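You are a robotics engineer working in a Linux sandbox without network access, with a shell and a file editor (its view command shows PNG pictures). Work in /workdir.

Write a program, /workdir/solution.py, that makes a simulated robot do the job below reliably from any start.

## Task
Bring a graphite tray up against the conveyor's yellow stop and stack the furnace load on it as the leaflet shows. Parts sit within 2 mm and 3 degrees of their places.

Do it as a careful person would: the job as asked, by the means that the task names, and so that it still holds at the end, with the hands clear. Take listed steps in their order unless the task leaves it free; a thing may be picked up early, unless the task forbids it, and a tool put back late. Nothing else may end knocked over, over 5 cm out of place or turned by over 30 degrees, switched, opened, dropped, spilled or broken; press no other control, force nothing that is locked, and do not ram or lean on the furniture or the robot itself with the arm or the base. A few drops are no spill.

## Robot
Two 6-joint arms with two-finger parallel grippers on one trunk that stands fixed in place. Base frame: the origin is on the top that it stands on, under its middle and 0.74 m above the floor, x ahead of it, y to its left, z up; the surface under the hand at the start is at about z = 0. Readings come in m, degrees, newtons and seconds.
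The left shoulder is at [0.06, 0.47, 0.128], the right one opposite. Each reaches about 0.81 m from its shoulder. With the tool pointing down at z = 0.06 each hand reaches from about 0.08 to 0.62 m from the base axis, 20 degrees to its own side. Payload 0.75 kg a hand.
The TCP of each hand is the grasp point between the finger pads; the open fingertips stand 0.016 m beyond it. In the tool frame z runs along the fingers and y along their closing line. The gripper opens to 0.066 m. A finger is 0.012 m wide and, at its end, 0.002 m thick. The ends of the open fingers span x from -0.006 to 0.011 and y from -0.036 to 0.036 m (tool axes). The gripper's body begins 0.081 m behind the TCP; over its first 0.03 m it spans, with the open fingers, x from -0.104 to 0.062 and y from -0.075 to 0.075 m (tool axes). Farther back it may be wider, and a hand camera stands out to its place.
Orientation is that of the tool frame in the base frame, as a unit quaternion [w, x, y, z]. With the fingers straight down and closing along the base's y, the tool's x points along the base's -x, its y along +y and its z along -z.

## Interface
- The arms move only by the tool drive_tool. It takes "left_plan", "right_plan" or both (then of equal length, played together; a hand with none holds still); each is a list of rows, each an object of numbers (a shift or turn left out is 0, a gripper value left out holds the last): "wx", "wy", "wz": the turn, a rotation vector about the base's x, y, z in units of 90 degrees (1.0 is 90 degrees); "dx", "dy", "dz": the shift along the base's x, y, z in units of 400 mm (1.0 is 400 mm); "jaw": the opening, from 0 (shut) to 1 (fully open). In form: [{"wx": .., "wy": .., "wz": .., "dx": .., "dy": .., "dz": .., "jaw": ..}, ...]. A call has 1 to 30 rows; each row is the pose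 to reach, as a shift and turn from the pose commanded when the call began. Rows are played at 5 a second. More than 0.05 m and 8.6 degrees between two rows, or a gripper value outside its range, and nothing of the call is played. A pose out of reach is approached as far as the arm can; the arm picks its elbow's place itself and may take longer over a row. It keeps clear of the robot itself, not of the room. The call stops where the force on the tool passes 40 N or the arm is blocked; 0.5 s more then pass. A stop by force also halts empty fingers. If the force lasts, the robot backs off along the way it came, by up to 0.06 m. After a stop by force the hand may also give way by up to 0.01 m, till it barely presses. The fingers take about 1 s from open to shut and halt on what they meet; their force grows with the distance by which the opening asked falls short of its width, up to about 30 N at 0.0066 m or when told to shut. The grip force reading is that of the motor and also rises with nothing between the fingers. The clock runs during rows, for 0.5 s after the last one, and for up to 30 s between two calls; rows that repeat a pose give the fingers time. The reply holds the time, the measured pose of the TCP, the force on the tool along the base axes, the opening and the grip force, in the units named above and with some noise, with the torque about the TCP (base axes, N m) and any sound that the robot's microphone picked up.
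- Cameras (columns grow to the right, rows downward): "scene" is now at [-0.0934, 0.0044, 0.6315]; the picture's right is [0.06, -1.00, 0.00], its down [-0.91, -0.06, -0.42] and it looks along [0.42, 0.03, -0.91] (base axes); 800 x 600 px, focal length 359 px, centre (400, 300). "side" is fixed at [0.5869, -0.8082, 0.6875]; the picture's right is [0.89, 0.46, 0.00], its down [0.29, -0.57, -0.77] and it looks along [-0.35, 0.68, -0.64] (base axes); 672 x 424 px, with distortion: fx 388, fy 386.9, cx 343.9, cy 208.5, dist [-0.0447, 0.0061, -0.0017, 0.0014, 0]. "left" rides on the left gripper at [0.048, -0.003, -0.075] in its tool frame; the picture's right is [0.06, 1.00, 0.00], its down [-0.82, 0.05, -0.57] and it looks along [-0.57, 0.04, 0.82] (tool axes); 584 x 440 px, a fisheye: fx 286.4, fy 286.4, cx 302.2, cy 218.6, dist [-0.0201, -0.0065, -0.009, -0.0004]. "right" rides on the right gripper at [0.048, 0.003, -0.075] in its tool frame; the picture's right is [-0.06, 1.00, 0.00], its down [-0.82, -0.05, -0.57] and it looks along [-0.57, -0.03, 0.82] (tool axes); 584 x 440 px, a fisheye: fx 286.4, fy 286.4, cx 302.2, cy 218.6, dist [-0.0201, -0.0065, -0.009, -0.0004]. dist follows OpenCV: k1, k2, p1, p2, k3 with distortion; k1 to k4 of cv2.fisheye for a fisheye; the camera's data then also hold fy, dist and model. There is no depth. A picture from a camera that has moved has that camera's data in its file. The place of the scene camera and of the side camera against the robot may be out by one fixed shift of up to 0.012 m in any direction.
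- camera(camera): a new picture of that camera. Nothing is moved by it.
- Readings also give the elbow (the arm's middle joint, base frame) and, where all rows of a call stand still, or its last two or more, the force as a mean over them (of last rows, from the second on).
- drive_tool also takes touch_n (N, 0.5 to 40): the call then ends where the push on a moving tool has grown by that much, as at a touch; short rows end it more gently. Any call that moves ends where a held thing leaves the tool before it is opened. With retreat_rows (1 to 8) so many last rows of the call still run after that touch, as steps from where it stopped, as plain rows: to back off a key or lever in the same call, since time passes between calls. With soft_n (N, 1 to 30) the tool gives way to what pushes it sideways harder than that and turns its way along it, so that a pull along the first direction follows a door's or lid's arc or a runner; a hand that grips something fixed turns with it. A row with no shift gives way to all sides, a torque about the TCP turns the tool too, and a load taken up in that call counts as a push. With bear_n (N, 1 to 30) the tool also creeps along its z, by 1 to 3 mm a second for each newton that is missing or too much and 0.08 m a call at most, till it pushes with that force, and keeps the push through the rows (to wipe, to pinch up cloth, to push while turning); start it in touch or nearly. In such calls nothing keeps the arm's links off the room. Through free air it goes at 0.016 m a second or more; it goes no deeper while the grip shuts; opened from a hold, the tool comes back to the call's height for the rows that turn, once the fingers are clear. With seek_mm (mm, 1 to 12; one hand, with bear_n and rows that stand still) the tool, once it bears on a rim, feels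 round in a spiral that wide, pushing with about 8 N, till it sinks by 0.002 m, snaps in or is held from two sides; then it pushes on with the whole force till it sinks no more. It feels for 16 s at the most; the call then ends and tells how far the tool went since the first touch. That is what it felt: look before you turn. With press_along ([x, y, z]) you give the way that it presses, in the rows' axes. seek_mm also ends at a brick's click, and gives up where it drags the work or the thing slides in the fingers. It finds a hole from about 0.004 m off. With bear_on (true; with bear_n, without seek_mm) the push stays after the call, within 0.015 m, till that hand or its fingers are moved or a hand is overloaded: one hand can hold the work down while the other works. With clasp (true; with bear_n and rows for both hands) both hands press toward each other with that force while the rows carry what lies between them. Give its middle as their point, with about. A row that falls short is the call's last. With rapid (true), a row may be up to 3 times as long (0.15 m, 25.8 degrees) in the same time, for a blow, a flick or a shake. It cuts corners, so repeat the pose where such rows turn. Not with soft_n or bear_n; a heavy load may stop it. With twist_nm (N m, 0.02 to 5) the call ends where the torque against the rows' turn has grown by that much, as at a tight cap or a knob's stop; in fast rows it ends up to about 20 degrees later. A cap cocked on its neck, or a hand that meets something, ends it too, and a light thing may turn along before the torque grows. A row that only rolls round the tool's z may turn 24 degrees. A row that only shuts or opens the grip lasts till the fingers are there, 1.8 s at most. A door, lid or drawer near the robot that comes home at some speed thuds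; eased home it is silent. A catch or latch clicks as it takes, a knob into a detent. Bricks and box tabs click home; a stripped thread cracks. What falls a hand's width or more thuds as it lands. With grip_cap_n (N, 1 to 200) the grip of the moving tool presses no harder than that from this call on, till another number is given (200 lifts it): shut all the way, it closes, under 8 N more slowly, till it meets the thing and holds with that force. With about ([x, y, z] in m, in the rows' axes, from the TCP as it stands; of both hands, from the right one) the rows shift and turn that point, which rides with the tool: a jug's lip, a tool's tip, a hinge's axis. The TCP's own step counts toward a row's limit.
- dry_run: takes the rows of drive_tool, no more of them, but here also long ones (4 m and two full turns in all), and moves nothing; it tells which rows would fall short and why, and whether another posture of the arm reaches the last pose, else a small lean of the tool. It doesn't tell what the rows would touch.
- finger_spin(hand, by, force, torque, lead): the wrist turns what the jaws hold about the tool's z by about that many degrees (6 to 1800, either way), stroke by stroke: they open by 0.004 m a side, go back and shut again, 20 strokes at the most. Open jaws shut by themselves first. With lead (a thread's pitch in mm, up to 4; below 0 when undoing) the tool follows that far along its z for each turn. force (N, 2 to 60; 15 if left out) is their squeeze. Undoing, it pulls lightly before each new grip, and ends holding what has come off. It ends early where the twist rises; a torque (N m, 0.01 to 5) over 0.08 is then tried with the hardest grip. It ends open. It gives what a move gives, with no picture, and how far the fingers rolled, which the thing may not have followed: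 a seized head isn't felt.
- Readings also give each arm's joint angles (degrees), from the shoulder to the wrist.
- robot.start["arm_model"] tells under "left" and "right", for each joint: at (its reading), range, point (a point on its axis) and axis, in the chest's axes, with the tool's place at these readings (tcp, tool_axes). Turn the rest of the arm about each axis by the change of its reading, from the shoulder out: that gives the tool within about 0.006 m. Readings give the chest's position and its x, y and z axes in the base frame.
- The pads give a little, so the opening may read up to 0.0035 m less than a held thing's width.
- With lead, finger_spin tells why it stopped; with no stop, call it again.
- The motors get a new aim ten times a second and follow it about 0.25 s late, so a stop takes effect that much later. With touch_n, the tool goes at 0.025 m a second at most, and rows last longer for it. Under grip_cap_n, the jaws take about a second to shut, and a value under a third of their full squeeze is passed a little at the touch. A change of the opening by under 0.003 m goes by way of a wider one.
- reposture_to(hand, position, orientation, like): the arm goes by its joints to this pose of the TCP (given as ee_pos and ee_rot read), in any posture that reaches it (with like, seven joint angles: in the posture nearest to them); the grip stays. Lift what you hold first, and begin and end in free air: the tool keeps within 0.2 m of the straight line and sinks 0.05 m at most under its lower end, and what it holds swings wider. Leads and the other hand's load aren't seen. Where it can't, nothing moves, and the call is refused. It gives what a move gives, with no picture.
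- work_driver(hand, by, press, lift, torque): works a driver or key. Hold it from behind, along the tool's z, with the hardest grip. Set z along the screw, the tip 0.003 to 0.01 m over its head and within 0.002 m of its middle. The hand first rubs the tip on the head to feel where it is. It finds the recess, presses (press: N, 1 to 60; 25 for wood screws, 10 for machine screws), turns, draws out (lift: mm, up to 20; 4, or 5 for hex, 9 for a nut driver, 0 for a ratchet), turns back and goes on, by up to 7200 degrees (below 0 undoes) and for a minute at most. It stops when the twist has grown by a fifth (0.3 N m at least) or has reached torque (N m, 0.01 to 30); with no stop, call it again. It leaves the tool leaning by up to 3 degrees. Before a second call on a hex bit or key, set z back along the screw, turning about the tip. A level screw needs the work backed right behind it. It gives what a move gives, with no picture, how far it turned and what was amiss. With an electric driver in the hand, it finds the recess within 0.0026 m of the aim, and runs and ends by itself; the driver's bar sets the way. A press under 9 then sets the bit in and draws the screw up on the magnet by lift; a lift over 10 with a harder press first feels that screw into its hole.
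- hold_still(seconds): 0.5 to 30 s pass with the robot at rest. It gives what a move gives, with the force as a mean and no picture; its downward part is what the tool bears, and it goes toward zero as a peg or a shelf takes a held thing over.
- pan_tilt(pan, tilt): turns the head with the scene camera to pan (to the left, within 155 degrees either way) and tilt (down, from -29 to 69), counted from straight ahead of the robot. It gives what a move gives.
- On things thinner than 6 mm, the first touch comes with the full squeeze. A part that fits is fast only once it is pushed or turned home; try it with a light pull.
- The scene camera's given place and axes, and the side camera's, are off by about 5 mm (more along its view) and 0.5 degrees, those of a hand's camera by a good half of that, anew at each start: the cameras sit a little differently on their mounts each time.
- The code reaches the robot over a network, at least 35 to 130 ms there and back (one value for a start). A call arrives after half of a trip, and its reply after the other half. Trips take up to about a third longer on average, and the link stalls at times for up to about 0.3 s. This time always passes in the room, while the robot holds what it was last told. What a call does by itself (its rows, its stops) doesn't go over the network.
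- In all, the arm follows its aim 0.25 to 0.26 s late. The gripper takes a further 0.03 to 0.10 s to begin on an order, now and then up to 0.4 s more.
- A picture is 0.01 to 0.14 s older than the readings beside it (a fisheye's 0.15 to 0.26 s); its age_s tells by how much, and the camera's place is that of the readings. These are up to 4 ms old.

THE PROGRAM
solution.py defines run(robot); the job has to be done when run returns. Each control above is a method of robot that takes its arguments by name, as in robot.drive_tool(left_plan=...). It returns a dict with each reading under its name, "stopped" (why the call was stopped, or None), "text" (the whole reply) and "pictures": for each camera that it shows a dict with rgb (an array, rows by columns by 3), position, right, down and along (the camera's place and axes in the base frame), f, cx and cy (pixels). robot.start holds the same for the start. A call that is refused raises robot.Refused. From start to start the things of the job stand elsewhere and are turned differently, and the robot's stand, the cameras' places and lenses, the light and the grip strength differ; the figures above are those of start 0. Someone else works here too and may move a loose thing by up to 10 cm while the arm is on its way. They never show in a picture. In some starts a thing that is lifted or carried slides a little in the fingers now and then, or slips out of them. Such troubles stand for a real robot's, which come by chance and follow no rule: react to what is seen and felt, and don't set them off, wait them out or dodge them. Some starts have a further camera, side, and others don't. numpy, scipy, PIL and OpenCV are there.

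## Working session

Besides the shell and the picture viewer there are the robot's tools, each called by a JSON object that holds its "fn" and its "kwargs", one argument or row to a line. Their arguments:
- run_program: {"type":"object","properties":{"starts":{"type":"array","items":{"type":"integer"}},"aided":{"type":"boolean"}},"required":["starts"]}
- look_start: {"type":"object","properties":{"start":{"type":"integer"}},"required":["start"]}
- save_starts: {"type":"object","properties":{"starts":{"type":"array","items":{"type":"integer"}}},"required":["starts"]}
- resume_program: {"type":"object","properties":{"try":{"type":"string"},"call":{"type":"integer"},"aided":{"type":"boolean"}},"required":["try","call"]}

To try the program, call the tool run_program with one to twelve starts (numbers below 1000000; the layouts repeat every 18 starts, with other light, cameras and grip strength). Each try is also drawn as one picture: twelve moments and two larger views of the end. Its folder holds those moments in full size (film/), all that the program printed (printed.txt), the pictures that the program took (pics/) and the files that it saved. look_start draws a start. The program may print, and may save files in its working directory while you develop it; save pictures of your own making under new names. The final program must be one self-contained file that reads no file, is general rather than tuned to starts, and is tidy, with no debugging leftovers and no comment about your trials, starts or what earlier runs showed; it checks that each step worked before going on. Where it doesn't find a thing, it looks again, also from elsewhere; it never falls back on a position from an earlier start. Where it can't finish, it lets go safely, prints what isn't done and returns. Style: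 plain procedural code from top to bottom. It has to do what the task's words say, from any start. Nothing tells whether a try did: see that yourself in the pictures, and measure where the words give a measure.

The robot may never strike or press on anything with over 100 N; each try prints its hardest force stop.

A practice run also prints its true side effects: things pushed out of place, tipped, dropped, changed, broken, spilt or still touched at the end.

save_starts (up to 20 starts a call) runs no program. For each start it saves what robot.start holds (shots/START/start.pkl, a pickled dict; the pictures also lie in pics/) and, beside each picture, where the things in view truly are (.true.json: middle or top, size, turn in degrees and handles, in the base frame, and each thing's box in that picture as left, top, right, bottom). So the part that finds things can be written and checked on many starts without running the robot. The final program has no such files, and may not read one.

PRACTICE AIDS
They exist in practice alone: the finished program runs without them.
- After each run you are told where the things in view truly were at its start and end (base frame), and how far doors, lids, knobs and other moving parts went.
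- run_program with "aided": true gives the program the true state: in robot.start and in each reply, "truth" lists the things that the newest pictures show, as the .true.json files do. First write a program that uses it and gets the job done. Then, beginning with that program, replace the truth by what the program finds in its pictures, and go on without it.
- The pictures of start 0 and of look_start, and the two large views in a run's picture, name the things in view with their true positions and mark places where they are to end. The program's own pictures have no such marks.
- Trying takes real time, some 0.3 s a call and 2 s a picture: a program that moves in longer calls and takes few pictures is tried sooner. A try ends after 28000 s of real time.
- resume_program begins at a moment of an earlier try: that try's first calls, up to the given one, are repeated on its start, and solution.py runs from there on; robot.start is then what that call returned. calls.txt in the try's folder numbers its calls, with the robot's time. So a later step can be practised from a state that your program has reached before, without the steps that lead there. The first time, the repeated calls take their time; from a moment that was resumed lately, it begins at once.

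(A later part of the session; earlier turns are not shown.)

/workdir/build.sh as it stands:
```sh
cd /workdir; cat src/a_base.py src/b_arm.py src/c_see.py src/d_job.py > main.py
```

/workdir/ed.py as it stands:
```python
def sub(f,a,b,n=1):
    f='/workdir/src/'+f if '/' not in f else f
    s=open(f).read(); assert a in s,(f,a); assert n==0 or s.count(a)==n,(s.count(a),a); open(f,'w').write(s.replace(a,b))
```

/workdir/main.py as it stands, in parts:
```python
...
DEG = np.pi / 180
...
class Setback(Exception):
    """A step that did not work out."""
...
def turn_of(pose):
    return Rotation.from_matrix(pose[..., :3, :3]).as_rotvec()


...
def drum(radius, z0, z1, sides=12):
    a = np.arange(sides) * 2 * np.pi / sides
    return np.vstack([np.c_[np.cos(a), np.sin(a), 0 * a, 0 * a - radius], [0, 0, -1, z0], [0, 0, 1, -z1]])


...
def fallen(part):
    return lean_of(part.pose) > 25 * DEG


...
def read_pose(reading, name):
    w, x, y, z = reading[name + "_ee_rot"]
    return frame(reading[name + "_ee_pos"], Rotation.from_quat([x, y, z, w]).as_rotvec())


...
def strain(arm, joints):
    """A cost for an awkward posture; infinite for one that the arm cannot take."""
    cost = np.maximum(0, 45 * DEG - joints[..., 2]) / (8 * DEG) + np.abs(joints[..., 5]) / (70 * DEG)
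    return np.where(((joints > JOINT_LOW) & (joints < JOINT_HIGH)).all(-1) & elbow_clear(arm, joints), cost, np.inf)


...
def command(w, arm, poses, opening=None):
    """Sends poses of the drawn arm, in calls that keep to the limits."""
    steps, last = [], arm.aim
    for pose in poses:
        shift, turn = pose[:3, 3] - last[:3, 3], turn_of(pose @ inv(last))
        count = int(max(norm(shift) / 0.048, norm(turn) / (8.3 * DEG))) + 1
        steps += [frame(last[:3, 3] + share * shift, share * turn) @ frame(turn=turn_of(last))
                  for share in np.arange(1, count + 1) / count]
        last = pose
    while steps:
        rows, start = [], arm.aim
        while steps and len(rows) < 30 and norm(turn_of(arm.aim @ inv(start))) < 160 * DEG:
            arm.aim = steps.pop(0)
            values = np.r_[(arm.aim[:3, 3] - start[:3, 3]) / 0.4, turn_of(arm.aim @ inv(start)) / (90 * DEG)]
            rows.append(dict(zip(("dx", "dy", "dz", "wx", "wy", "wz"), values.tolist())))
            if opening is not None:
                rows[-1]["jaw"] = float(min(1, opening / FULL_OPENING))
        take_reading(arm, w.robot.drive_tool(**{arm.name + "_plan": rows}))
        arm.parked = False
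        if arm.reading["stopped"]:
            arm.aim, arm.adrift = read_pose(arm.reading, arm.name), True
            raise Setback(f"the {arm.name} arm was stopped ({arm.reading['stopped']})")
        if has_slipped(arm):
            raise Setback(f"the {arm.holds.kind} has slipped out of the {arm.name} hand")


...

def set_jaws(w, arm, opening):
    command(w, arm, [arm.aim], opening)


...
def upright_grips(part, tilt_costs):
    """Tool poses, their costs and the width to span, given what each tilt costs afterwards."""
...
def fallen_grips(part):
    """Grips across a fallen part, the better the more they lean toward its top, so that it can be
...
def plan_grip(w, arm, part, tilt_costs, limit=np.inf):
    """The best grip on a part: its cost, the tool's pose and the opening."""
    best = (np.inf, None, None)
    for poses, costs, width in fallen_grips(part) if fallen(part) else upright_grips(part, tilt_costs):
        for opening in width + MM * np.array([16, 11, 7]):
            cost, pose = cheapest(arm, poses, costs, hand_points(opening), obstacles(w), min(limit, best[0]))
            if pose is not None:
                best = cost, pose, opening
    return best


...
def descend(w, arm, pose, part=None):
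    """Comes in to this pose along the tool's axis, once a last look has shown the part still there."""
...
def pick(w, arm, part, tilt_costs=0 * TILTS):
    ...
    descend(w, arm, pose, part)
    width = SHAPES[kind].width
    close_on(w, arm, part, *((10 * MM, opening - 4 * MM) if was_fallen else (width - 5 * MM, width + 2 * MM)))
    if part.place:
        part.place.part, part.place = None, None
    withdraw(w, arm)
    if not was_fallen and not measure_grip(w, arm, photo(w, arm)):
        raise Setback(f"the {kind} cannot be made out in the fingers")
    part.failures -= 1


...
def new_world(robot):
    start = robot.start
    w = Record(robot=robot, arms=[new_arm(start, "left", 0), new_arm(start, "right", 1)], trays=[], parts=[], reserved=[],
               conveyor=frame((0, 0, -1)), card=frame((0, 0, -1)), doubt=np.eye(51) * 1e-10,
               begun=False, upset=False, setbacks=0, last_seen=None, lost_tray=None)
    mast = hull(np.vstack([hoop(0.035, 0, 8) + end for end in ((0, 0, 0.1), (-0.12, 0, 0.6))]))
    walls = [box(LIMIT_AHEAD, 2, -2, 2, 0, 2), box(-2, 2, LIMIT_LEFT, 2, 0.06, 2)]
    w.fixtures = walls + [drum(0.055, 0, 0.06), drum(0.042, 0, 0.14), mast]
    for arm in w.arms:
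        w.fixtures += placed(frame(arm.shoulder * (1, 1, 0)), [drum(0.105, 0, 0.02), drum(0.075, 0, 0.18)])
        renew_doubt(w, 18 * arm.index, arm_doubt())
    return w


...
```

```bash
cd /workdir; sed -n 1,380p src/c_see.py
```

```text
# ---------------------------------------------------------------- pictures

def project(pic, points):
    """The pixels of points in the camera's frame."""
    lens, (x, y, z) = pic.lens, np.moveaxis(points, -1, 0)
    if pic.fisheye:
        off = np.hypot(x, y) + 1e-12
        angle = np.minimum(np.arctan2(off, z), 1.3)
        scale = angle * np.polyval(np.r_[lens["dist"][::-1], 1], angle ** 2) / off
    else:
        scale = 1 / np.maximum(z, 1e-6)
    return np.stack([lens["f"] * x * scale + lens["cx"], lens.get("fy", lens["f"]) * y * scale + lens["cy"]], -1)


def rays(pic, pixels):
    """The directions of pixels in the camera's frame."""
    lens = pic.lens
    flat = (np.asarray(pixels, float) - (lens["cx"], lens["cy"])) / (lens["f"], lens.get("fy", lens["f"]))
    off = norm(flat, axis=-1, keepdims=True) + 1e-12
    angle = off if pic.fisheye else np.arctan(off)
    for _ in range(5 * pic.fisheye):
        angle = off / np.polyval(np.r_[lens["dist"][::-1], 1], np.minimum(angle, 1.3) ** 2)
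    return np.concatenate([flat / off * np.sin(angle), np.cos(angle)], -1)


def look_up(image, pixels, outside):
    column, row = np.moveaxis(np.round(pixels).astype(int), -1, 0)
    inside = (column >= 0) & (column < image.shape[1]) & (row >= 0) & (row < image.shape[0])
    return np.where(inside, image[row * inside, column * inside], outside)


def pixels_of(pic, points):
    return project(pic, carry(inv(pic.pose), points))


def spread_out(pic, flags):
    """Turns a flag for each of pic.rays into one for each pixel."""
    return flags.reshape(len(pic.rgb) // 4, -1).repeat(4, 0).repeat(4, 1)


def covered(pic, pose, solids, grow):
    """The pixels in which these solids show, from a camera at this pose."""
    return spread_out(pic, cast(pose[:3, 3], pic.rays @ pose[:3, :3].T, solids, grow)[1] >= 0)


def blur(image, sigma):
    return cv2.GaussianBlur(image, (0, 0), sigma)


def develop(data, arm=None):
    """A picture with its camera's pose, a softened copy, and a colour class for each pixel."""
    pic = Record(rgb=np.asarray(data["rgb"]), lens=data, fisheye=data.get("model") == "fisheye",
                 arm=arm, pose=camera_pose(data))
    rows, columns = pic.rgb.shape[:2]
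    pic.rays = rays(pic, grid(np.arange(rows // 4), np.arange(columns // 4))[:, ::-1] * 4 + 1.5)
    pic.soft = blur(pic.rgb.astype(np.float32), 0.6)
    red, green, blue = np.moveaxis(blur(pic.soft, 0.8), -1, 0)
    total = red + green + blue + 30
    greenness = (green - np.maximum(red, blue)) / total
    pic.classes = np.select([greenness > 0.04, (np.minimum(red, green) - blue) / total > 0.12,
                             ((blue - red) / total > 0.11) & (greenness < 0.02)], [GREEN, YELLOW, BLUE], GREY).astype(np.uint8)
    pic.inside = np.zeros((rows, columns), bool)
    pic.inside[5:-5, 5:-5] = True
    if arm:
        pic.joints, pic.opening = arm.joints, arm.opening
        pic.pose = tool_at(arm) @ arm.mount
        pic.inside &= np.hypot(*np.meshgrid(np.arange(columns) - data["cx"], np.arange(rows) - data["cy"])) < 279
        pic.classes[covered(pic, arm.mount, finger_solids(arm.opening), 3.5 * MM)] = UNSEEN
    pic.classes[~pic.inside] = UNSEEN
    return pic


def search(score, spread, rounds=8):
    """The best-scoring vector, sought by repeated sampling from a shrinking cloud."""
    best = np.zeros(len(spread))
    for _ in range(rounds):
        trials = RANDOM.multivariate_normal(best, spread, 200)
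        elite = trials[np.argsort(-score(trials))[:20]]
        best, spread = elite.mean(0), 0.7 * np.cov(elite.T) + 0.3 * spread
    return best


def edge_peaks(pic, pixels, normals, dark, reach):
    """The four strongest edges (or dark lines) across each pixel: their offsets and strengths."""
    offsets = np.arange(-reach - 2, reach + 2.1, 0.5)
    profile = 0
    for along in (-1.2, 0, 1.2):
        spots = (pixels + along * normals[:, ::-1] * (1, -1))[:, None] + offsets[:, None] * normals[:, None]
        columns, rows = spots[..., 0].astype(np.float32), spots[..., 1].astype(np.float32)
        profile = profile + cv2.remap(pic.soft, columns, rows, cv2.INTER_CUBIC, borderMode=cv2.BORDER_REPLICATE) / 3
    light = profile.mean(2)
    jump = np.sqrt(((profile[:, 5:-3] - profile[:, 3:-5]) ** 2).mean(2))
    dent = 0.7 * np.minimum(light[:, 8:], light[:, :-8]) + 0.3 * np.maximum(light[:, 8:], light[:, :-8]) - light[:, 4:-4]
    response = np.where(dark[:, None], dent, jump)
    before, here, after = response[:, :-2], response[:, 1:-1], response[:, 2:]
    where = offsets[5:-5] + 0.25 * (before - after) / np.minimum(before - 2 * here + after, -1e-6)
    height = np.where((here > before) & (here >= after) & (here > 0), here, 0)
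    best = np.argsort(-height, 1)[:, :4]
    height = np.take_along_axis(height, best, 1)
    return np.take_along_axis(where, best, 1), height ** 2 / (height ** 2 + 9) * np.sqrt(height / (height[:, :1] + 1e-6))


def track(pic, bodies, poses_at, state, spread, scales):
    """Fits edge models to the picture. `poses_at(state)` puts each body in the camera's frame, the
    state is held to zero by `spread`, and edges are matched ever more narrowly by `scales` (pixels).
    Gives the state, the picture's information on it, and each body's matched and shown edge length."""
    def pixels_at(state, points):
        return project(pic, np.vstack([carry(pose, p) for pose, p in zip(poses_at(state), points)]))

    def across(state):
        return ((pixels_at(state, points) - pixels) * normals).sum(1)

    edges, points = np.vstack(bodies), [middles(body) for body in bodies]
    if not len(edges):
        return state, np.zeros_like(spread), np.zeros(len(bodies)), np.zeros(len(bodies))
    pixels = pixels_at(state, points)
    pieces = pixels_at(state, [body[:, 3:6] for body in bodies]) - pixels_at(state, [body[:, :3] for body in bodies])
    length = norm(pieces, axis=1) + 1e-9
    normals = pieces[:, ::-1] * (1, -1) / length[:, None]
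    shown = edges[:, 7] * np.minimum(1, length / 3) * look_up(pic.inside, pixels, False)
    offsets, strengths = edge_peaks(pic, pixels, normals, edges[:, 6] > 0, max(3, round(2.2 * scales[0])))
    slope = np.stack([across(state + nudge) / 1e-6 for nudge in 1e-6 * np.eye(len(state))], 1)
    prior = inv(spread)
    for scale in np.repeat(scales, 3):
        misses = offsets - across(state)[:, None]
        votes = strengths * np.exp(-0.5 * (misses / scale) ** 2)
        total = votes.sum(1)
        weight = shown * total / (total + 0.15) / max(0.6 * scale, 0.6) ** 2
        information = slope.T @ (slope * weight[:, None])
        pull = slope.T @ (weight * (votes * misses).sum(1) / (total + 1e-9))
        state = state + np.linalg.solve(information + prior, pull - prior @ state)
    matched = shown * (strengths * np.exp(-0.5 * (offsets - across(state)[:, None]) ** 2)).max(1)
    owner = np.repeat(np.arange(len(bodies)), [len(body) for body in bodies])
    return state, information, np.bincount(owner, matched, len(bodies)), np.bincount(owner, shown, len(bodies))


def in_sight(pic, camera, pose, edges, solids, farthest=0.42):
    """Those edges of a body that the camera can see past the fingers and the solids."""
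    points = carry(pose, middles(edges))
    local = carry(inv(camera), points)
    keep = (edges[:, 7] > 0) & (norm(local, axis=1) < farthest) & (look_up(pic.classes, project(pic, local), UNSEEN) != UNSEEN)
    keep[keep] = ~hidden(camera[:3, 3], points[keep], solids, -0.3 * MM)
    return edges[keep]


def tray_in_sight(w, pic, camera, tray, pose, solids):
    """The edges of a tray at this pose that the camera sees past the solids and out of the stop's
    shadow. Parts on it stand for their pockets, but count for less, as they have play in them."""
    eye, parts = carry(inv(pose), camera[:3, 3]), load_of(w, tray)
    edges, screens = tray_edges(eye, pose[2, 3] > RAIL_TOP + 8 * MM), tray_solids()
    if along_belt(w, pose) < TRAY_Y + 3 * MM and pose[2, 3] < STOP_TOP:
        edges = edges[middles(edges)[:, 1] > MM - TRAY_Y]
    for part in parts:
        edges = edges[norm(middles(edges)[:, :2] - part.place.seat[:2, 3], axis=1) > POCKET_RADIUS + MM]
        screens += placed(part.place.seat, part_solids(part.kind))
    bodies = [edges[~hidden(eye, middles(edges), screens, -0.3 * MM)]]
    for part in parts:
        at = part.place.seat[:3, 3]
        edges = part_edges(part.kind, eye - at) + np.r_[at, at, 0, 0]
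        bodies.append(weighted(edges[(edges[:, 2] > 0) & ~hidden(eye, middles(edges), screens, -1.4 * MM)], 0.25))
    return in_sight(pic, camera, pose, np.vstack(bodies), solids, 0.33)


# ---------------------------------------------------------------- calibration against the conveyor
# One covariance, w.doubt, covers both arms (joint offsets, camera mount and base: 18 numbers each),
# both trays (6 each) and the conveyor's place on the table (3).

def arm_doubt():
    return np.r_[DEG * np.array([1.5, 0.5, 0.5, 4, 2.5, 4]), MM * np.array([2.5, 2.5, 4]), [0.4 * DEG] * 3,
                 MM * np.array([4, 4, 3]), DEG * np.array([0.3, 0.3, 0.3])]


def renew_doubt(w, first, sigmas):
    rows = slice(first, first + len(sigmas))
    w.doubt[rows, :] = w.doubt[:, rows] = 0
    w.doubt[rows, rows] = np.diag(np.square(sigmas))


def doubt_tray(w, tray, shift, turn, lift=0.05 * MM, lean=0.02 * DEG):
    renew_doubt(w, 36 + 6 * tray.index, [shift, shift, lift, lean, lean, turn])


def camera_link(w, arm, joints):
    """How the camera, its mount and the two trays move against the conveyor with each calibrated number."""
    link, first = np.zeros((24, 51)), 18 * arm.index
    frames = [arm.base @ f for f in chain(arm, joints + arm.offsets)]
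    camera = frames[-1] @ arm.mount
    axes = [(f[:3, axis], f[:3, 3]) for f, axis in zip(frames, JOINT_AXES)] + [(axis, arm.shoulder) for axis in np.eye(3)]
    axes.append((-w.conveyor[:3, 2], w.conveyor[:3, 3]))
    for column, (axis, point) in zip([first + i for i in (0, 1, 2, 3, 4, 5, 15, 16, 17)] + [50], axes):
        link[:6, column] = np.r_[np.cross(axis, camera[:3, 3] - point) @ camera[:3, :3], axis @ camera[:3, :3]]
    link[:3, first + 12:first + 15] = camera[:3, :3].T
    link[:6, first + 6:first + 12] = link[6:12, first + 6:first + 12] = np.eye(6)
    link[12:, 36:48] = np.eye(12)
    link[:3, 48:50] = -camera[:3, :3].T @ w.conveyor[:3, :2]
    return link


def put_tray(w, tray, pose):
    """Notes a tray's pose, and with it those of the parts on it."""
    tray.pose = pose
    for part in load_of(w, tray):
        part.pose = pose @ part.place.seat


def correct(w, change):
    for arm, part in zip(w.arms, change[:36].reshape(2, 18)):
        arm.offsets = arm.offsets + part[:6]
        arm.mount = arm.mount @ twist(part[6:12])
        arm.base = frame(arm.shoulder) @ twist(part[12:]) @ frame(-arm.shoulder) @ arm.base
    shift = w.conveyor @ planar(change[48:]) @ inv(w.conveyor)
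    w.conveyor = shift @ w.conveyor
    for tray in w.trays:
        put_tray(w, tray, shift @ tray.pose @ twist(change[36 + 6 * tray.index:][:6]))


def align_colours(w, pic, camera, spread):
    """A rough correction of the camera's pose that lays the conveyor's colours over the picture's."""
    across, along = np.linspace(-0.08, 0.08, 14), np.arange(-0.1, BELT_END, 0.012)
    marks = [(grid(across, (-0.021, -0.012, -0.003), [STOP_TOP]), (-2, 3, -2, -2, 0)),
             (grid(across, (STOP_BACK, 0), (0.052, 0.061)), (-2, 3, -2, -2, 0)),
             (grid(across, (-0.035, -0.05, -0.075, -0.11), [0]), (0, -3, -2, 1, 0)),
             (grid(across, (0.008, 0.02, 0.04, 0.07), [BELT_TOP]), (0.5, -3, 1, -2, 0)),
             (grid((-0.103, -0.092, 0.092, 0.103), along[6:], [RAIL_TOP]), (1, -2, -1, -1, 0.4)),
             (grid((-0.085, -0.05, 0.05, 0.085), along[9:], [BELT_TOP]), (0.6, -2, 1, -1, 0.4)),
             (grid((-0.15, -0.125, -0.11, 0.11, 0.125, 0.15), along, [0]), (-0.5, -2, -1, 1, 0.4))]
    points = carry(w.conveyor, np.vstack([points for points, _ in marks]))
    agreement = np.vstack([np.tile(scores, (len(points), 1)) for points, scores in marks])
    eye = camera[:3, 3]
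    keep = (norm(points - eye, axis=1) < 0.45) & ~hidden(eye, points, placed(w.conveyor, conveyor_solids()), -MM)
    points, agreement, firmness = points[keep], agreement[keep], inv(spread)

    def score(trials):
        classes = look_up(pic.classes, project(pic, carry(inv(camera @ twist(trials)), points)), UNSEEN)
        return agreement[np.arange(len(points)), classes].sum(1) - 3 * ((trials @ firmness) * trials).sum(1)

    return search(score, spread, 10)


def fit_scene(w, pic):
    """Fits the conveyor, the trays and the fingers to a hand's picture and refines the calibration.
    A further picture from the same posture starts where the last one ended, and tells about the trays
    alone. Leaves in pic.trays the pose of each tray that was found, as the calibrated arm would reach it."""
    arm, other = pic.arm, w.arms[1 - pic.arm.index]
    repeated = np.abs(pic.joints - arm.pictured_at).max() < 0.2 * DEG
    pic.pose, link = tool_at(arm, pic.joints) @ arm.mount, camera_link(w, arm, pic.joints)
    camera = pic.pose @ arm.unexplained if repeated else pic.pose
    noise = np.repeat([0.35 * MM, 0.1 * DEG, 0.2 * MM, 0.1 * DEG] + [0.1 * MM, 0.04 * DEG] * 2, 3)
    play = link[:, 18 * arm.index:][:, :6] * JOINT_PLAY
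    spread = link @ w.doubt @ link.T + play @ play.T + np.diag(noise ** 2)
    fingers = finger_edges(pic.opening)[:None if arm.fingers_found and not arm.holds else 0]
    trays_at = [along_belt(w, tray.pose) for tray in w.trays]
    lost = np.trace(spread[3:6, 3:6]) > (1.3 * DEG) ** 2
    pic.conveyor, pic.trays, pic.fitted = pic.pose @ inv(camera) @ w.conveyor, {}, False

    def screens(*but):
        held = [holder.holds for holder in w.arms if holder.holds and not any(holder.holds is thing for thing in but)]
        return obstacles(w, *but) + placed(tool_at(other), finger_solids(other.opening)) + sum(map(thing_solids, held), [])

    def poses_at(state):
        back = inv(camera @ twist(state[:6]))
        return ([back @ w.conveyor, inv(arm.mount @ twist(state[6:12]))]
                + [back @ tray.pose @ twist(state[12 + 6 * tray.index:][:6]) for tray in trays])

    sure = np.diag(spread)[np.arange(24) % 6 < 3].max() < (1.5 * MM) ** 2
    for tries in range(6 if lost else 1 + sure):
        trays, state = list(w.trays), np.zeros(24)
        if lost:
            state = spread[:, :6] @ np.linalg.solve(spread[:6, :6], align_colours(w, pic, camera, 1.5 * spread[:6, :6]))
        for scales in ([6, 4, 2.5], [3, 2, 1.3], [1.3, 0.9])[int(sure and not tries):]:
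            here = camera @ twist(state[:6])
            poses = [here @ pose for pose in poses_at(state)]
            edges = conveyor_edges(carry(inv(poses[0]), here[:3, 3]), trays_at)
            bodies = [in_sight(pic, here, poses[0], edges, screens()), fingers]
            bodies += [tray_in_sight(w, pic, here, tray, pose, screens(tray, *load_of(w, tray)))
                       for tray, pose in zip(trays, poses[2:])]
            state, information, matched, shown = track(pic, bodies, poses_at, state, spread, scales)
            if scales[0] == 3:
                trays = [tray for tray, m, s in zip(trays, matched[2:], shown[2:]) if s > 20 and m > 0.35 * s]
        pic.matched, pic.shown = matched, shown
        share = (matched.sum() - matched[1]) / (shown.sum() - shown[1] + 1e-9)
        needed = 0.8 if lost else 0.5 if share > 0.75 else 0.7
        pic.fitted = shown.sum() - shown[1] > 60 and share > 0.55 and matched[0] >= needed * shown[0] - 10
        if pic.fitted:
            break
    else:
        return
    gain = w.doubt @ link.T
    conveyor, _, *seen = poses_at(state)
    learns = np.full(51, not repeated)
    learns[36:48] = True
    correct(w, learns * (gain @ np.linalg.solve(spread, state)))
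    w.doubt -= (learns[:, None] | learns) * (gain @ np.linalg.solve(np.eye(24) + information @ spread, information) @ gain.T)
    w.doubt = (w.doubt + w.doubt.T) / 2
    pic.pose = tool_at(arm, pic.joints) @ arm.mount
    pic.conveyor = pic.pose @ conveyor
    arm.pictured_at, arm.unexplained = pic.joints, inv(pic.pose) @ w.conveyor @ inv(conveyor)
    pic.trays = {tray.index: pic.pose @ pose for tray, pose, m, s in zip(trays, seen, matched[2:], shown[2:])
                 if s > 30 and m > 0.58 * s}


def tray_in(w, pic, tray):
    """The tray's pose for the picture's arm: as the picture shows it, or else as it was last known."""
    return pic.trays.get(tray.index, pic.conveyor @ inv(w.conveyor) @ tray.pose)


def photo(w, arm):
    pic = develop(w.robot.camera(camera=arm.name)["pictures"][arm.name], arm)
    carriers = [other for other in w.arms if other.holds and other.holds.kind == "tray"]
    for other in carriers:
        doubt_tray(w, other.holds, 3 * MM, DEG, 2 * MM, 1.5 * DEG)
    fit_scene(w, pic)
    for other in carriers:
        if other.holds.index in pic.trays:
            other.grip = inv(tool_at(other)) @ pic.trays[other.holds.index]
    for other in w.arms:
        take_reading(other, other.reading)
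    return pic


def view_of(w, arm, point, span, turn=0.0, tilt=-15 * DEG):
    """Joint angles from which the hand's camera sees the point, as near as can be to this distance,
    this turn away from the arm's own heading and this tilt; and the cost of that view."""
    options = grid(DEG * np.arange(-150, 151, 15), DEG * np.arange(-30, 46, 7.5), span + np.array([-0.04, 0, 0.04, 0.09]))
    sight = np.array([TIP_X, 0, TIP_Z]) - arm.mount[:3, 3]
    poses = frame(point) @ pointing(heading_to(arm, point) + options[:, 0], options[:, 1])
    poses = poses @ frame(-arm.mount[:3, 3] - options[:, 2:] * sight / norm(sight))
    joints = joints_for(arm, poses)
    costs = 0.3 * strain(arm, joints) + np.abs(options - (turn, tilt, span)) @ (1 / (45 * DEG), 1 / (15 * DEG), 1 / 0.04)
    solids, points = obstacles(w) + [loose_parts_layer()], hand_points(FULL_OPENING)
    around, screens = hoop(14 * MM, 0, 6) + point, room_solids(w)
    around = around[distance(around, screens) > 0]
    best, found = np.inf, None
    for i in np.argsort(costs):
        if costs[i] >= best:
            break
        cost = costs[i] + 1.5 * hidden((poses[i] @ arm.mount)[:3, 3], around, screens).sum()
        if cost < best and clearance(poses[i], points, solids) > 22 * MM and clearance(poses[i], points, w.fixtures) > 35 * MM:
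            best, found = cost, joints[i]
    return best, found


def look_at(w, arms, point, span, turn=0.0, tilt=-15 * DEG):
    """A picture of the point by whichever of these arms has the better view, or None."""
    views = [view_of(w, arm, point, span, turn, tilt) + (arm,) for arm in arms]
    for _, joints, arm in sorted(views, key=lambda view: view[0] + 1.5 * view[2].parked):
        if joints is not None and route(w, arm, joints, FULL_OPENING)[1] < 4 * MM:
            go(w, arm, joints, FULL_OPENING)
            return photo(w, arm)
    return None


def sight_conveyor(pic):
    """The conveyor's rough pose: a yellow bar of the stop's size with green belt on one side."""
    cell = 4 * MM
    spots = grid(np.arange(-0.1, 0.8, cell), np.arange(-0.7, 0.7, cell), [STOP_TOP - 0.01])
    classes = look_up(pic.classes, pixels_of(pic, spots), UNSEEN)
    count, blobs = cv2.connectedComponents((classes == YELLOW).reshape(round(0.9 / cell), -1).astype(np.uint8))
    across = np.linspace(-0.08, 0.08, 9)
    marks = [(YELLOW, grid(across, (-0.02, -0.012, -0.004), [STOP_TOP])), (YELLOW, grid(across, (STOP_BACK, 0), [0.058])),
             (GREEN, grid(across, (0.02, 0.03, 0.04), [BELT_TOP])),
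             (GREY, grid((-0.097, 0.097), np.arange(0, 0.5, 0.02), [RAIL_TOP])),
             (BLUE, grid((-0.15, 0.15), np.arange(-0.05, 0.45, 0.02), [0]))]

    def agreement(poses):
        return sum((look_up(pic.classes, pixels_of(pic, carry(poses, points)), UNSEEN) == colour).mean(-1)
                   for colour, points in marks)

    best, found, spread = 3.0, None, np.diag([0.012, 0.02, 4 * DEG]) ** 2
    for blob in range(1, count):
        cells = spots[blobs.ravel() == blob, :2]
        if 100 < len(cells) < 2500:
            along = np.linalg.eigh(np.cov(cells.T))[1][:, 1]
            for side in (0, np.pi):
                guess = frame(np.r_[cells.mean(0), 0], (0, 0, np.arctan2(along[1], along[0]) + side)) @ frame((0, 0.02, 0))
                pose = guess @ planar(search(lambda trials: agreement(guess @ planar(trials)), spread))
                if agreement(pose) > best:
                    best, found = agreement(pose), pose
    return found
```

```bash
cd /workdir; sed -n 380,730p src/c_see.py
```

```text
def find_conveyor(w):
    """Looks with the scene camera, and failing that with each hand from several places."""
    for arm, spot in [(None, None)] * 2 + list(product(w.arms, [(0.3, -0.1, 0), (0.3, 0.1, 0), (0.3, -0.3, 0), (0.3, 0.3, 0)])):
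        if arm:
            joints = view_of(w, arm, spot, 0.38, tilt=0.0)[1]
            if joints is None:
                continue
            go(w, arm, joints)
        name = arm.name if arm else "scene"
        pose = sight_conveyor(develop(w.robot.camera(camera=name)["pictures"][name], arm))
        if pose is not None:
            w.conveyor, w.card = pose, pose @ frame((RAIL_OUT + 0.02, 0.19, 0))
            renew_doubt(w, 48, [15 * MM, 15 * MM, 2 * DEG])
            return
    raise Setback("the conveyor was not found")


def tray_on_belt(w, pics, others):
    """The rough pose of a tray besides these others, as a stretch of the belt that shows no green."""
    stations = np.arange(0, BELT_END, 2 * MM)
    green, seen = np.zeros(len(stations)), np.zeros(len(stations))
    for pic in pics:
        spots = carry(w.conveyor, grid(np.linspace(-0.06, 0.06, 13), stations, [BELT_TOP + 3 * MM]))
        classes = look_up(pic.classes, pixels_of(pic, spots), UNSEEN)
        weight = (classes != UNSEEN) * ((pic.pose[2, 3] - BELT_TOP) / norm(spots - pic.pose[:3, 3], axis=1)) ** 6
        green += (weight * (classes == GREEN)).reshape(13, -1).sum(0)
        seen += weight.reshape(13, -1).sum(0)
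    green, known = green / (seen + 1e-9), seen > 0.3
    centres = stations[(stations > TRAY_Y - 4 * MM) & (stations < BELT_END - TRAY_Y)]
    off = np.abs(stations - centres[:, None])
    on, beside = (off < TRAY_Y) & known, (off > TRAY_Y) & (off < TRAY_Y + 14 * MM) & known
    scores = ((beside * green).sum(1) - (on * green).sum(1)) / 14 - (on.sum(1) < 90)
    for tray in others:
        scores[np.abs(centres - along_belt(w, tray.pose)) < 2 * TRAY_Y - 6 * MM] = -1
    return w.conveyor @ frame((0, centres[np.argmax(scores)], BELT_TOP + TRAY_THICK)) if scores.max() > 0.1 else None


def find_trays(w, pics):
    for index in range(len(w.trays), 2):
        pose = tray_on_belt(w, pics, w.trays)
        if pose is not None:
            w.trays.append(Record(kind="tray", index=index, pose=pose, held=False))
            doubt_tray(w, w.trays[-1], 4 * MM, DEG)


def find_card(w, pics):
    """Locates the leaflet as a rectangle that is brighter in red than what is around it."""
    slant = np.hypot(1, CARD_LEAN)
    outline = rectangle(0, CARD_TOP * slant, -CARD_HALF, CARD_HALF, 0, (14, 20))
    outward = np.cross(outline[:, 3:6] - outline[:, :3], (0, 0, 1))
    outward /= norm(outward, axis=1, keepdims=True)
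    plane = spin(1, -np.arctan2(1, CARD_LEAN))
    strips = [np.vstack([carry(plane, middles(outline) + side * width * outward) for width in (0.005, 0.015, 0.035)])
              for side in (-1, 1)]
    reds = [np.where((pic.classes == UNSEEN) | covered(pic, pic.pose, placed(w.conveyor, conveyor_solids()), 2 * MM),
                     np.nan, np.log(pic.soft[..., 0] + 10)) for pic in pics]
    guess = w.conveyor @ frame((RAIL_OUT + 0.08, 0.19, 0))

    def contrast(trials):
        total = 0
        for pic, red in zip(pics, reds):
            inner, outer = (look_up(red, pixels_of(pic, carry(guess @ planar(trials), strip)), np.nan) for strip in strips)
            total = total + np.nansum(np.clip(inner - outer, -0.5, 0.8), -1)
        return total

    found = search(contrast, np.diag([0.04, 0.06, 8 * DEG]) ** 2, 10)
    if contrast(found) > 30:
        w.card = guess @ planar(found)
    return contrast(found) > 30


def find_fingers(arm, pics):
    """Shifts the camera on its mount until the fingers' outline is darker inside than outside."""
    light = np.log(np.mean([pic.soft.sum(2) for pic in pics], 0) + 30)
    edges = finger_edges(pics[0].opening)
    starts, ends = (project(pics[0], carry(inv(arm.mount), edges[:, i:i + 3])).reshape(2, -1, 2) for i in (0, 3))
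    outward = (ends - starts)[..., ::-1] * (1, -1)
    outward *= (outward * (starts - starts.mean(1, keepdims=True))).sum(2, keepdims=True)
    outward = (outward / norm(outward, axis=2, keepdims=True)).reshape(-1, 2)

    def contrast(shifts):
        pixels = project(pics[0], carry(inv(arm.mount @ frame(shifts)), middles(edges)))
        steps = [look_up(light, pixels + width * outward, 0) - look_up(light, pixels - width * outward, 0)
                 for width in (1.5, 4, 9)]
        return np.clip(steps, -0.3, 0.3).sum((0, -1))

    arm.mount = arm.mount @ frame(max((search(contrast, np.eye(3) * (5 * MM) ** 2, 10) for _ in range(3)), key=contrast))
    arm.fingers_found = True


def calibrate(w, arm, views):
    """Looks at the conveyor from several sides, then fits all those pictures afresh with what they taught.
    A view is a place along the belt, a distance, and the hand's turn and tilt in degrees."""
    before, conveyor, doubt, trays = dict(vars(arm)), w.conveyor, w.doubt.copy(), list(w.trays)
    for _ in range(3):
        pics = [look_at(w, [arm], carry(w.conveyor, (0, along, BELT_TOP + 0.02)), span, turn * DEG, tilt * DEG)
                for along, span, turn, tilt in views]
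        pics = sorted(filter(None, pics), key=lambda pic: pic.fitted)
        if pics:
            find_fingers(arm, pics)
        for _ in range(2):
            find_trays(w, [pic for pic in pics if pic.fitted])
            renew_doubt(w, 18 * arm.index, arm_doubt())
            for pic in pics:
                fit_scene(w, pic)
        if sum(pic.fitted and pic.matched[1] > 0.57 * pic.shown[1] for pic in pics) >= len(views) - 1:
            return pics
        arm.offsets, arm.base, arm.mount, arm.fingers_found = before["offsets"], before["base"], before["mount"], False
        w.conveyor, w.doubt, w.trays = conveyor, doubt.copy(), list(trays)
        views = [(along + 0.02, span + 0.03, -turn, tilt - 7) for along, span, turn, tilt in views]
    raise Setback(f"the {arm.name} arm could not be calibrated")


# ---------------------------------------------------------------- finding the things

def fit_thing(w, pic, kind, pose, sigmas, but=None):
    """Fits a part or a tray from a first guess, within these errors of its shift and of its turn.
    Gives its pose, the share of its edges that are in sight, and how well those match."""
    spread, state = np.diag(np.square(sigmas)), np.zeros(6)
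    solids = [solid for solid in obstacles(w, but, *load_of(w, but)) if distance([pose[:3, 3]], [solid])[0] < 0.12]
    back, span = inv(pic.pose), norm(pose[:3, 3] - pic.pose[:3, 3])
    wide = np.clip(max(sigmas[:2]) / span * pic.lens["f"], 1.3, 5)

    def poses_at(state):
        return [back @ frame(state[:3]) @ pose @ frame(turn=state[3:])]

    for scales in ([wide, (wide + 1.3) / 2, 1.3], [1.3, 0.9]):
        here = pic.pose @ poses_at(state)[0]
        if kind == "tray":
            body = edges = tray_in_sight(w, pic, pic.pose, but, here, solids)
        else:
            edges = part_edges(kind, carry(inv(here), pic.pose[:3, 3]))
            body = in_sight(pic, pic.pose, here, edges, solids)
        state, _, matched, shown = track(pic, [body], poses_at, state, spread, scales)
    return Record(kind=kind, pose=pic.pose @ poses_at(state)[0], sight=len(body) / max(1, len(edges)), span=span,
                  match=matched[0] / (shown[0] + 1e-9), evidence=matched[0] - 0.5 * shown[0])


def part_sigmas(shift, lift, lean):
    return [shift, shift, lift, lean, lean, 1e-5]


def refind_tray(w, tray):
    """Looks for a tray that has been moved along the belt, or has fallen onto what lay below it."""
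    along, others = along_belt(w, tray.pose), [other for other in w.trays if other is not tray]
    last, flat = tray.pose, BELT_TOP + TRAY_THICK
    put_tray(w, tray, raised(last, -1))
    pics = [look_at(w, w.arms[:1], carry(w.conveyor, (0, along + shift, flat)), 0.26, RANDOM.uniform(25, 55) * DEG)
            for shift in (-0.1, 0.06, 0)]
    pics = list(filter(None, pics))
    guesses = [pose for pose in [tray_on_belt(w, pics, others), last] if pose is not None]
    guesses += [w.conveyor @ frame((0, along + shift, flat + (front + rear) / 2), ((rear - front) / (2 * TRAY_Y), 0, 0))
                for front, rear, shift in MM * grid((0, 40, 20), (0, 40, 20), (0, 12, -12, 24, -24, 36, 48, 60))]
    best = Record(match=0, evidence=0, pose=last)
    for guess in guesses if pics else []:
        for _ in range(2):
            fit = fit_thing(w, pics[-1], "tray", guess, [4 * MM, 6 * MM, 5 * MM, 3 * DEG, 2 * DEG, 2 * DEG], tray)
            best, guess = max(best, fit, key=lambda f: f.evidence), fit.pose
        if best.match > 0.75:
            break
    put_tray(w, tray, best.pose)
    if best.match < 0.55:
        raise Setback("a tray was not found")
    doubt_tray(w, tray, 2 * MM, DEG, 2 * MM, DEG)
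    if abs(best.pose[2, 3] - flat) < 2.5 * MM and lean_of(best.pose) < 2 * DEG:
        put_tray(w, tray, frame(np.r_[best.pose[:2, 3], flat], turn_of(best.pose) * (0, 0, 1)))
        doubt_tray(w, tray, 2 * MM, DEG)
    for pic in pics[::-1]:
        fit_scene(w, pic)


def grounds(w):
    """What a loose part can rest on: the table, the belt and the trays, each with its height."""
    trays = [Record(solid=thing_solids(tray)[0], height=tray.pose[2, 3], tray=tray) for tray in w.trays if not tray.held]
    return [Record(solid=box(-1, 1, -1, 1, -1, 0), height=0, tray=None, colour=BLUE),
            Record(solid=placed(w.conveyor, conveyor_solids())[3], height=BELT_TOP, tray=None, colour=GREEN)] + trays


def pale_areas(pic, area, colour):
    """The pixels of an area of this colour that are paler than round about."""
    red, green, blue = np.moveaxis(blur(pic.soft, 0.8), -1, 0)
    depth = ((blue if colour == BLUE else green) - red) / (red + green + blue + 30)
    small, weight = depth[2::4, 2::4], (area & (depth > 0.04))[2::4, 2::4].astype(np.float32)
    around = 0.04
    for _ in range(3):
        plain = weight * (small > around - 0.025)
        around = (blur(plain * small, 12) + 1e-4 * small.max()) / (blur(plain, 12) + 1e-4)
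    return depth < cv2.resize(around, depth.shape[::-1]) - 0.05


def disc(radius):
    return cv2.getStructuringElement(cv2.MORPH_ELLIPSE, (2 * int(radius) + 1,) * 2)


def busy_areas(pic, area, tray):
    """The pixels of a tray among edges that are not its own. Its sheen makes brightness useless."""
    light = np.log(blur(pic.soft.sum(2), 0.8) + 30)
    edges = (cv2.morphologyEx(light, cv2.MORPH_GRADIENT, np.ones((3, 3))) > 0.14) * cv2.erode(area.astype(np.uint8), disc(3))
    pose = pic.trays.get(tray.index, tray.pose)
    own = tray_edges(carry(inv(pose), pic.pose[:3, 3]), True)
    pieces = pixels_of(pic, carry(pose, own[own[:, 7] > 0, :6].reshape(-1, 3))).reshape(-1, 2, 2)
    cv2.polylines(edges, list(np.round(pieces).astype(np.int32)), False, 0, 5)
    per_mm = pic.lens["f"] * MM / max(0.12, pic.pose[2, 3] - pose[2, 3])
    return cv2.morphologyEx(cv2.morphologyEx(edges, cv2.MORPH_CLOSE, disc(9 * per_mm)), cv2.MORPH_OPEN, disc(3 * per_mm)) > 0


def stands_out(pic, area, ground):
    """For each pixel of a ground's area: +1 where something seems to lie on it, else -1."""
    marked = busy_areas(pic, area, ground.tray) if ground.tray else pale_areas(pic, area, ground.colour)
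    return (area * (2 * marked - 1)).astype(np.float32)


def at_height(pic, pixels, height):
    directions = rays(pic, pixels) @ pic.pose[:3, :3].T
    return pic.pose[:3, 3] + directions * ((height - pic.pose[2, 3]) / np.minimum(directions[..., 2], -0.05))[..., None]


def match_outline(pic, evidence, kind, pose):
    """Slides a part's outline over the evidence; gives the best score and its pose."""
    centre = carry(pose, half_way(kind))
    per_mm = pic.lens["f"] * MM / norm(centre - pic.pose[:3, 3])
    half, reach = int(30 * per_mm), int(20 * per_mm)
    corner = np.round(pixels_of(pic, centre)).astype(int) - half
    outline = np.zeros((2 * half + 1, 2 * half + 1), np.uint8)
    for radius, bottom, top in SHAPES[kind].steps:
        corners = pixels_of(pic, carry(pose, np.vstack([hoop(radius, z, 24) for z in (bottom, top)]))) - corner
        cv2.fillConvexPoly(outline, cv2.convexHull(np.round(corners * 8).astype(np.int32)), 1, shift=3)
    halo = cv2.dilate(outline, disc(5 * per_mm)) - outline
    template = (outline / outline.sum() - halo / halo.sum()).astype(np.float32) / 2
    size = 2 * (half + reach) + 1
    window = cv2.warpAffine(evidence, np.c_[np.eye(2), reach - corner], (size, size))
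    _, score, _, at = cv2.minMaxLoc(cv2.matchTemplate(window, template, cv2.TM_CCORR))
    moved = at_height(pic, pixels_of(pic, centre) + at - reach, centre[2])
    return score, frame(moved - centre) @ pose


def identify(w, pic, evidence, spot, lacking, last):
    """The part that best explains a patch at this spot, or None. The kinds that are lacking are
    favoured, and so is the part that was last seen here; those alone may have fallen over or
    strayed onto the conveyor."""
    guesses = [(last.kind, last.pose)] if last else []
    for kind, shape in SHAPES.items():
        was_here = last is not None and last.kind == kind
        may_have_fallen = w.begun and (kind in lacking or was_here and fallen(last))
        for lean in [0] + (shape.falls if may_have_fallen else []) if spot[2] < MM or was_here or kind in lacking else []:
            outlines = [match_outline(pic, evidence, kind, frame(spot) @ resting(kind, heading, lean))
                        for heading in np.arange(18 if 0 < lean < np.pi else 1) * 20 * DEG]
            guesses += [(kind, pose) for outline, pose in sorted(outlines, key=lambda found: -found[0])[:4] if outline > 0.25]
    fits, uneven, solids = [], spot[2] > BELT_TOP + MM, obstacles(w)
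    for kind, pose in guesses:
        sigmas = part_sigmas(2 * MM, 1.5 * MM if uneven else MM, (8 if abs(pose[2, 2]) < 0.7 else 4 if uneven else 0.2) * DEG)
        fit = fit_thing(w, pic, kind, pose, sigmas)
        as_before = last is not None and last.kind == kind and fit.pose[:3, 2] @ last.pose[:3, 2] > 0.9
        fit.score = fit.match + max(0.3 * as_before, match_outline(pic, evidence, kind, fit.pose)[0])
        fit.score -= 0.1 * fallen(fit) + 0.1 * (kind not in lacking and not as_before)
        in_free_space = distance([centre_of(fit)], solids)[0] > 4 * MM
        if in_free_space and fit.sight > 0.5 and fit.match > 0.5 and fit.score > (0.9 if as_before else 1.1):
            fits.append(fit)
    return max(fits, key=lambda fit: fit.score, default=None)


def open_view(w, pic, points):
    """Which points the picture shows well enough to find a part there."""
    reach = points - pic.pose[:3, 3]
    good = (norm(reach, axis=1) < 0.4) & (-reach[:, 2] > 0.6 * norm(reach, axis=1))
    for corner in hoop(15 * MM, 0, 4):
        good &= look_up(pic.classes, pixels_of(pic, points + corner), UNSEEN) != UNSEEN
    good[good] = ~hidden(pic.pose[:3, 3], points[good], room_solids(w) + [thing_solids(tray)[0] for tray in w.trays])
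    return good


def patches(w, pic, evidence, height):
    """The spots at this height where something of a part's size stands out."""
    steps = np.arange(-110, 111) * 3 * MM
    spots = grid(pic.pose[0, 3] + steps, pic.pose[1, 3] + steps, [height + 0.01])
    plan = look_up(evidence, pixels_of(pic, spots), 0).reshape(len(steps), -1).astype(np.float32)
    blob = blur(plan, 3) - blur(plan, 9)
    peaks = np.flatnonzero((blob > 0.3) & (blob == cv2.dilate(blob, np.ones((9, 9)))) & (blur(plan, 3) > -0.2))
    peaks = peaks[open_view(w, pic, spots[peaks])]
    return list(spots[peaks[np.argsort(-blob.ravel()[peaks])]] - (0, 0, 0.01))


def loose_parts(w):
    return [part for part in w.parts if not part.held and not part.place]


def lacking_kinds(w):
    return [kind for kind, shape in SHAPES.items() if sum(part.kind == kind for part in w.parts) < shape.count]


def forget(w, part):
    w.parts = [other for other in w.parts if other is not part]
    w.last_seen = centre_of(part)


def note_parts(w, pic):
    """Brings the list of loose parts up to date with what the picture shows."""
    loose, eye, last_seen = loose_parts(w), pic.pose[:3, 3], w.last_seen
    centres = np.array([centre_of(part) for part in loose]).reshape(-1, 3)
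    doubted = [part for part, shown, centre in zip(loose, open_view(w, pic, centres), centres)
               if shown and norm(centre - eye) < max(0.25, part.span)]
    lacking = lacking_kinds(w)
    astray = w.begun and (lacking or any(centre_of(part)[2] > BELT_TOP for part in doubted))
    for part in doubted:
        forget(w, part)
    surfaces = grounds(w)[:None if astray else 1]
    which = cast(eye, pic.rays @ pic.pose[:3, :3].T, [ground.solid for ground in surfaces] + obstacles(w), 1.5 * MM)[1]
    for index, ground in enumerate(surfaces):
        evidence = stands_out(pic, spread_out(pic, which == index) & (pic.classes != UNSEEN), ground)
        known = [(np.r_[centre_of(part)[:2], ground.height], part) for part in doubted
                 if 0 < centre_of(part)[2] - ground.height < 30 * MM]
        for spot, last in known + [(spot, None) for spot in patches(w, pic, evidence, ground.height)]:
            if any(norm(centre_of(part) - spot - (0, 0, 0.01)) < 20 * MM for part in w.parts):
                continue
            fit = identify(w, pic, evidence, spot, lacking, last)
            if fit is None or any(norm(centre_of(part) - centre_of(fit)) < 19 * MM for part in w.parts):
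                continue
            same = [part for part in doubted if norm(centre_of(part) - centre_of(fit)) < 12 * MM]
            part = same[0] if same else Record(span=np.inf, held=False, place=None, moves=0, failures=0)
            if fit.span < 1.3 * part.span or norm(centre_of(part) - centre_of(fit)) > 4 * MM:
                part.kind, part.pose, part.span = fit.kind, fit.pose, fit.span
            w.parts.append(part)
            doubted = [other for other in doubted if other is not part]
    w.last_seen = centre_of(doubted[0]) if doubted else last_seen


def seek_parts(w, enough, radius=1.0):
    """Looks outward from where a part was last seen, until enough is found or all has been seen."""
    cells = grid(np.arange(-0.02, 0.68, 0.02), np.arange(-0.56, 0.59, 0.02), [0.01])
    for ground in sorted(grounds(w), key=lambda ground: ground.height) if w.begun else []:
        over = distance(cells * (1, 1, 0) + (0, 0, ground.height - 5 * MM), [ground.solid]) < 0
        cells[over, 2] = ground.height + 0.01
    reach = np.min([norm(cells[:, :2] - arm.shoulder[:2], axis=1) for arm in w.arms], 0)
    centre = w.last_seen[:2]
    cells = cells[(reach < 0.69) & (distance(cells, room_solids(w)) > 8 * MM) & (norm(cells[:, :2] - centre, axis=1) < radius)]
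    while len(cells) and not enough():
        worth = np.exp(-norm(cells[:, :2] - centre, axis=1) / 0.15)
        target = np.argmax((norm(cells[:, None] - cells, axis=2) < 0.1) @ worth)
        pic = look_at(w, w.arms, cells[target], RANDOM.uniform(0.22, 0.28) if w.begun else 0.28, RANDOM.uniform(-30, 30) * DEG)
        done = norm(cells - cells[target], axis=1) < (0.03 if pic else 0.06)
        if pic:
            note_parts(w, pic)
            done |= open_view(w, pic, cells)
        cells = cells[~done]
    return enough()
```

```bash
cd /workdir; cat > tmp/e12.py <<'E'
import sys; sys.path.insert(0,'/workdir')
from ed import sub
sub('b_arm.py','''        if arm.reading["stopped"]:
            arm.aim, arm.adrift = read_pose(arm.reading, arm.name), True
            raise Setback(f"the {arm.name} arm was stopped ({arm.reading['stopped']})")
''','''        trouble = arm.reading["stopped"] or ("out of reach" if "out of reach" in arm.reading["text"] else None)
        if trouble:
            arm.aim, arm.adrift = read_pose(arm.reading, arm.name), True
            raise Setback(f"the {arm.name} arm was stopped ({trouble})")
''')
sub('b_arm.py','''    cost = np.maximum(0, 45 * DEG - joints[..., 2]) / (8 * DEG) + np.abs(joints[..., 5]) / (70 * DEG)
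''','''    stretched, folded = np.maximum(0, 45 * DEG - joints[..., 2]), np.maximum(0, joints[..., 2] - 132 * DEG)
    cost = stretched / (8 * DEG) + folded / (4 * DEG) + np.abs(joints[..., 5]) / (70 * DEG)
''')
sub('d_job.py','drum(0.075, 0, 0.18)','drum(0.085, 0, 0.18)')
sub('d_job.py','''    """The best grip on a part: its cost, the tool's pose and the opening."""
    best = (np.inf, None, None)
    for poses, costs, width in fallen_grips(part) if fallen(part) else upright_grips(part, tilt_costs):
''','''    """The best grip on a part: its cost, the tool's pose and the opening. Shuns grips that have failed."""
    best = (np.inf, None, None)
    for poses, costs, width in fallen_grips(part) if fallen(part) else upright_grips(part, tilt_costs):
        costs = costs + sum(2 * (norm(turn_of(poses @ inv(pose)), axis=1) < 20 * DEG) for pose in part.tried)
''')
sub('d_job.py','''    set_jaws(w, arm, opening)
    descend(w, arm, pose, part)
''','''    part.tried.append(pose)
    set_jaws(w, arm, opening)
    descend(w, arm, pose, part)
''')
sub('d_job.py','''    part.failures -= 1
''','''    part.failures, part.tried = part.failures - 1, []
''')
sub('c_see.py','moves=0, failures=0)','moves=0, failures=0, tried=[])')
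E
python3 tmp/e12.py; sh build.sh; awk 'length>128' main.py; grep -n -i "stop\|force" runs/019_start1006/calls.txt | head; cat runs/019_start1006/printed.txt; ls runs/019_start1006 runs/019_start1006/film; sed -n 1,5p runs/019_start1006/calls.txt | cut -c1-300
```

```text
Setback: the left arm was stopped (stopped in row 5 (left hand): the force on the tool passed its limit at 40 N (the readings are from after the stop); the commanded pose is now the measured one).
The load is stacked against the stop.
runs/019_start1006:
calls.txt
film
film.png
pics
printed.txt
solution.py

runs/019_start1006/film:
00_0s.png
01_26s.png
02_71s.png
03_128s.png
04_197s.png
05_285s.png
06_447s.png
07_615s.png
08_811s.png
09_953s.png
10_1117s.png
11_1282s.png
1 0.9 s reposture_to
2 3.1 s drive_tool
3 3.9 s reposture_to
4 6.1 s drive_tool
5 6.2 s camera
```

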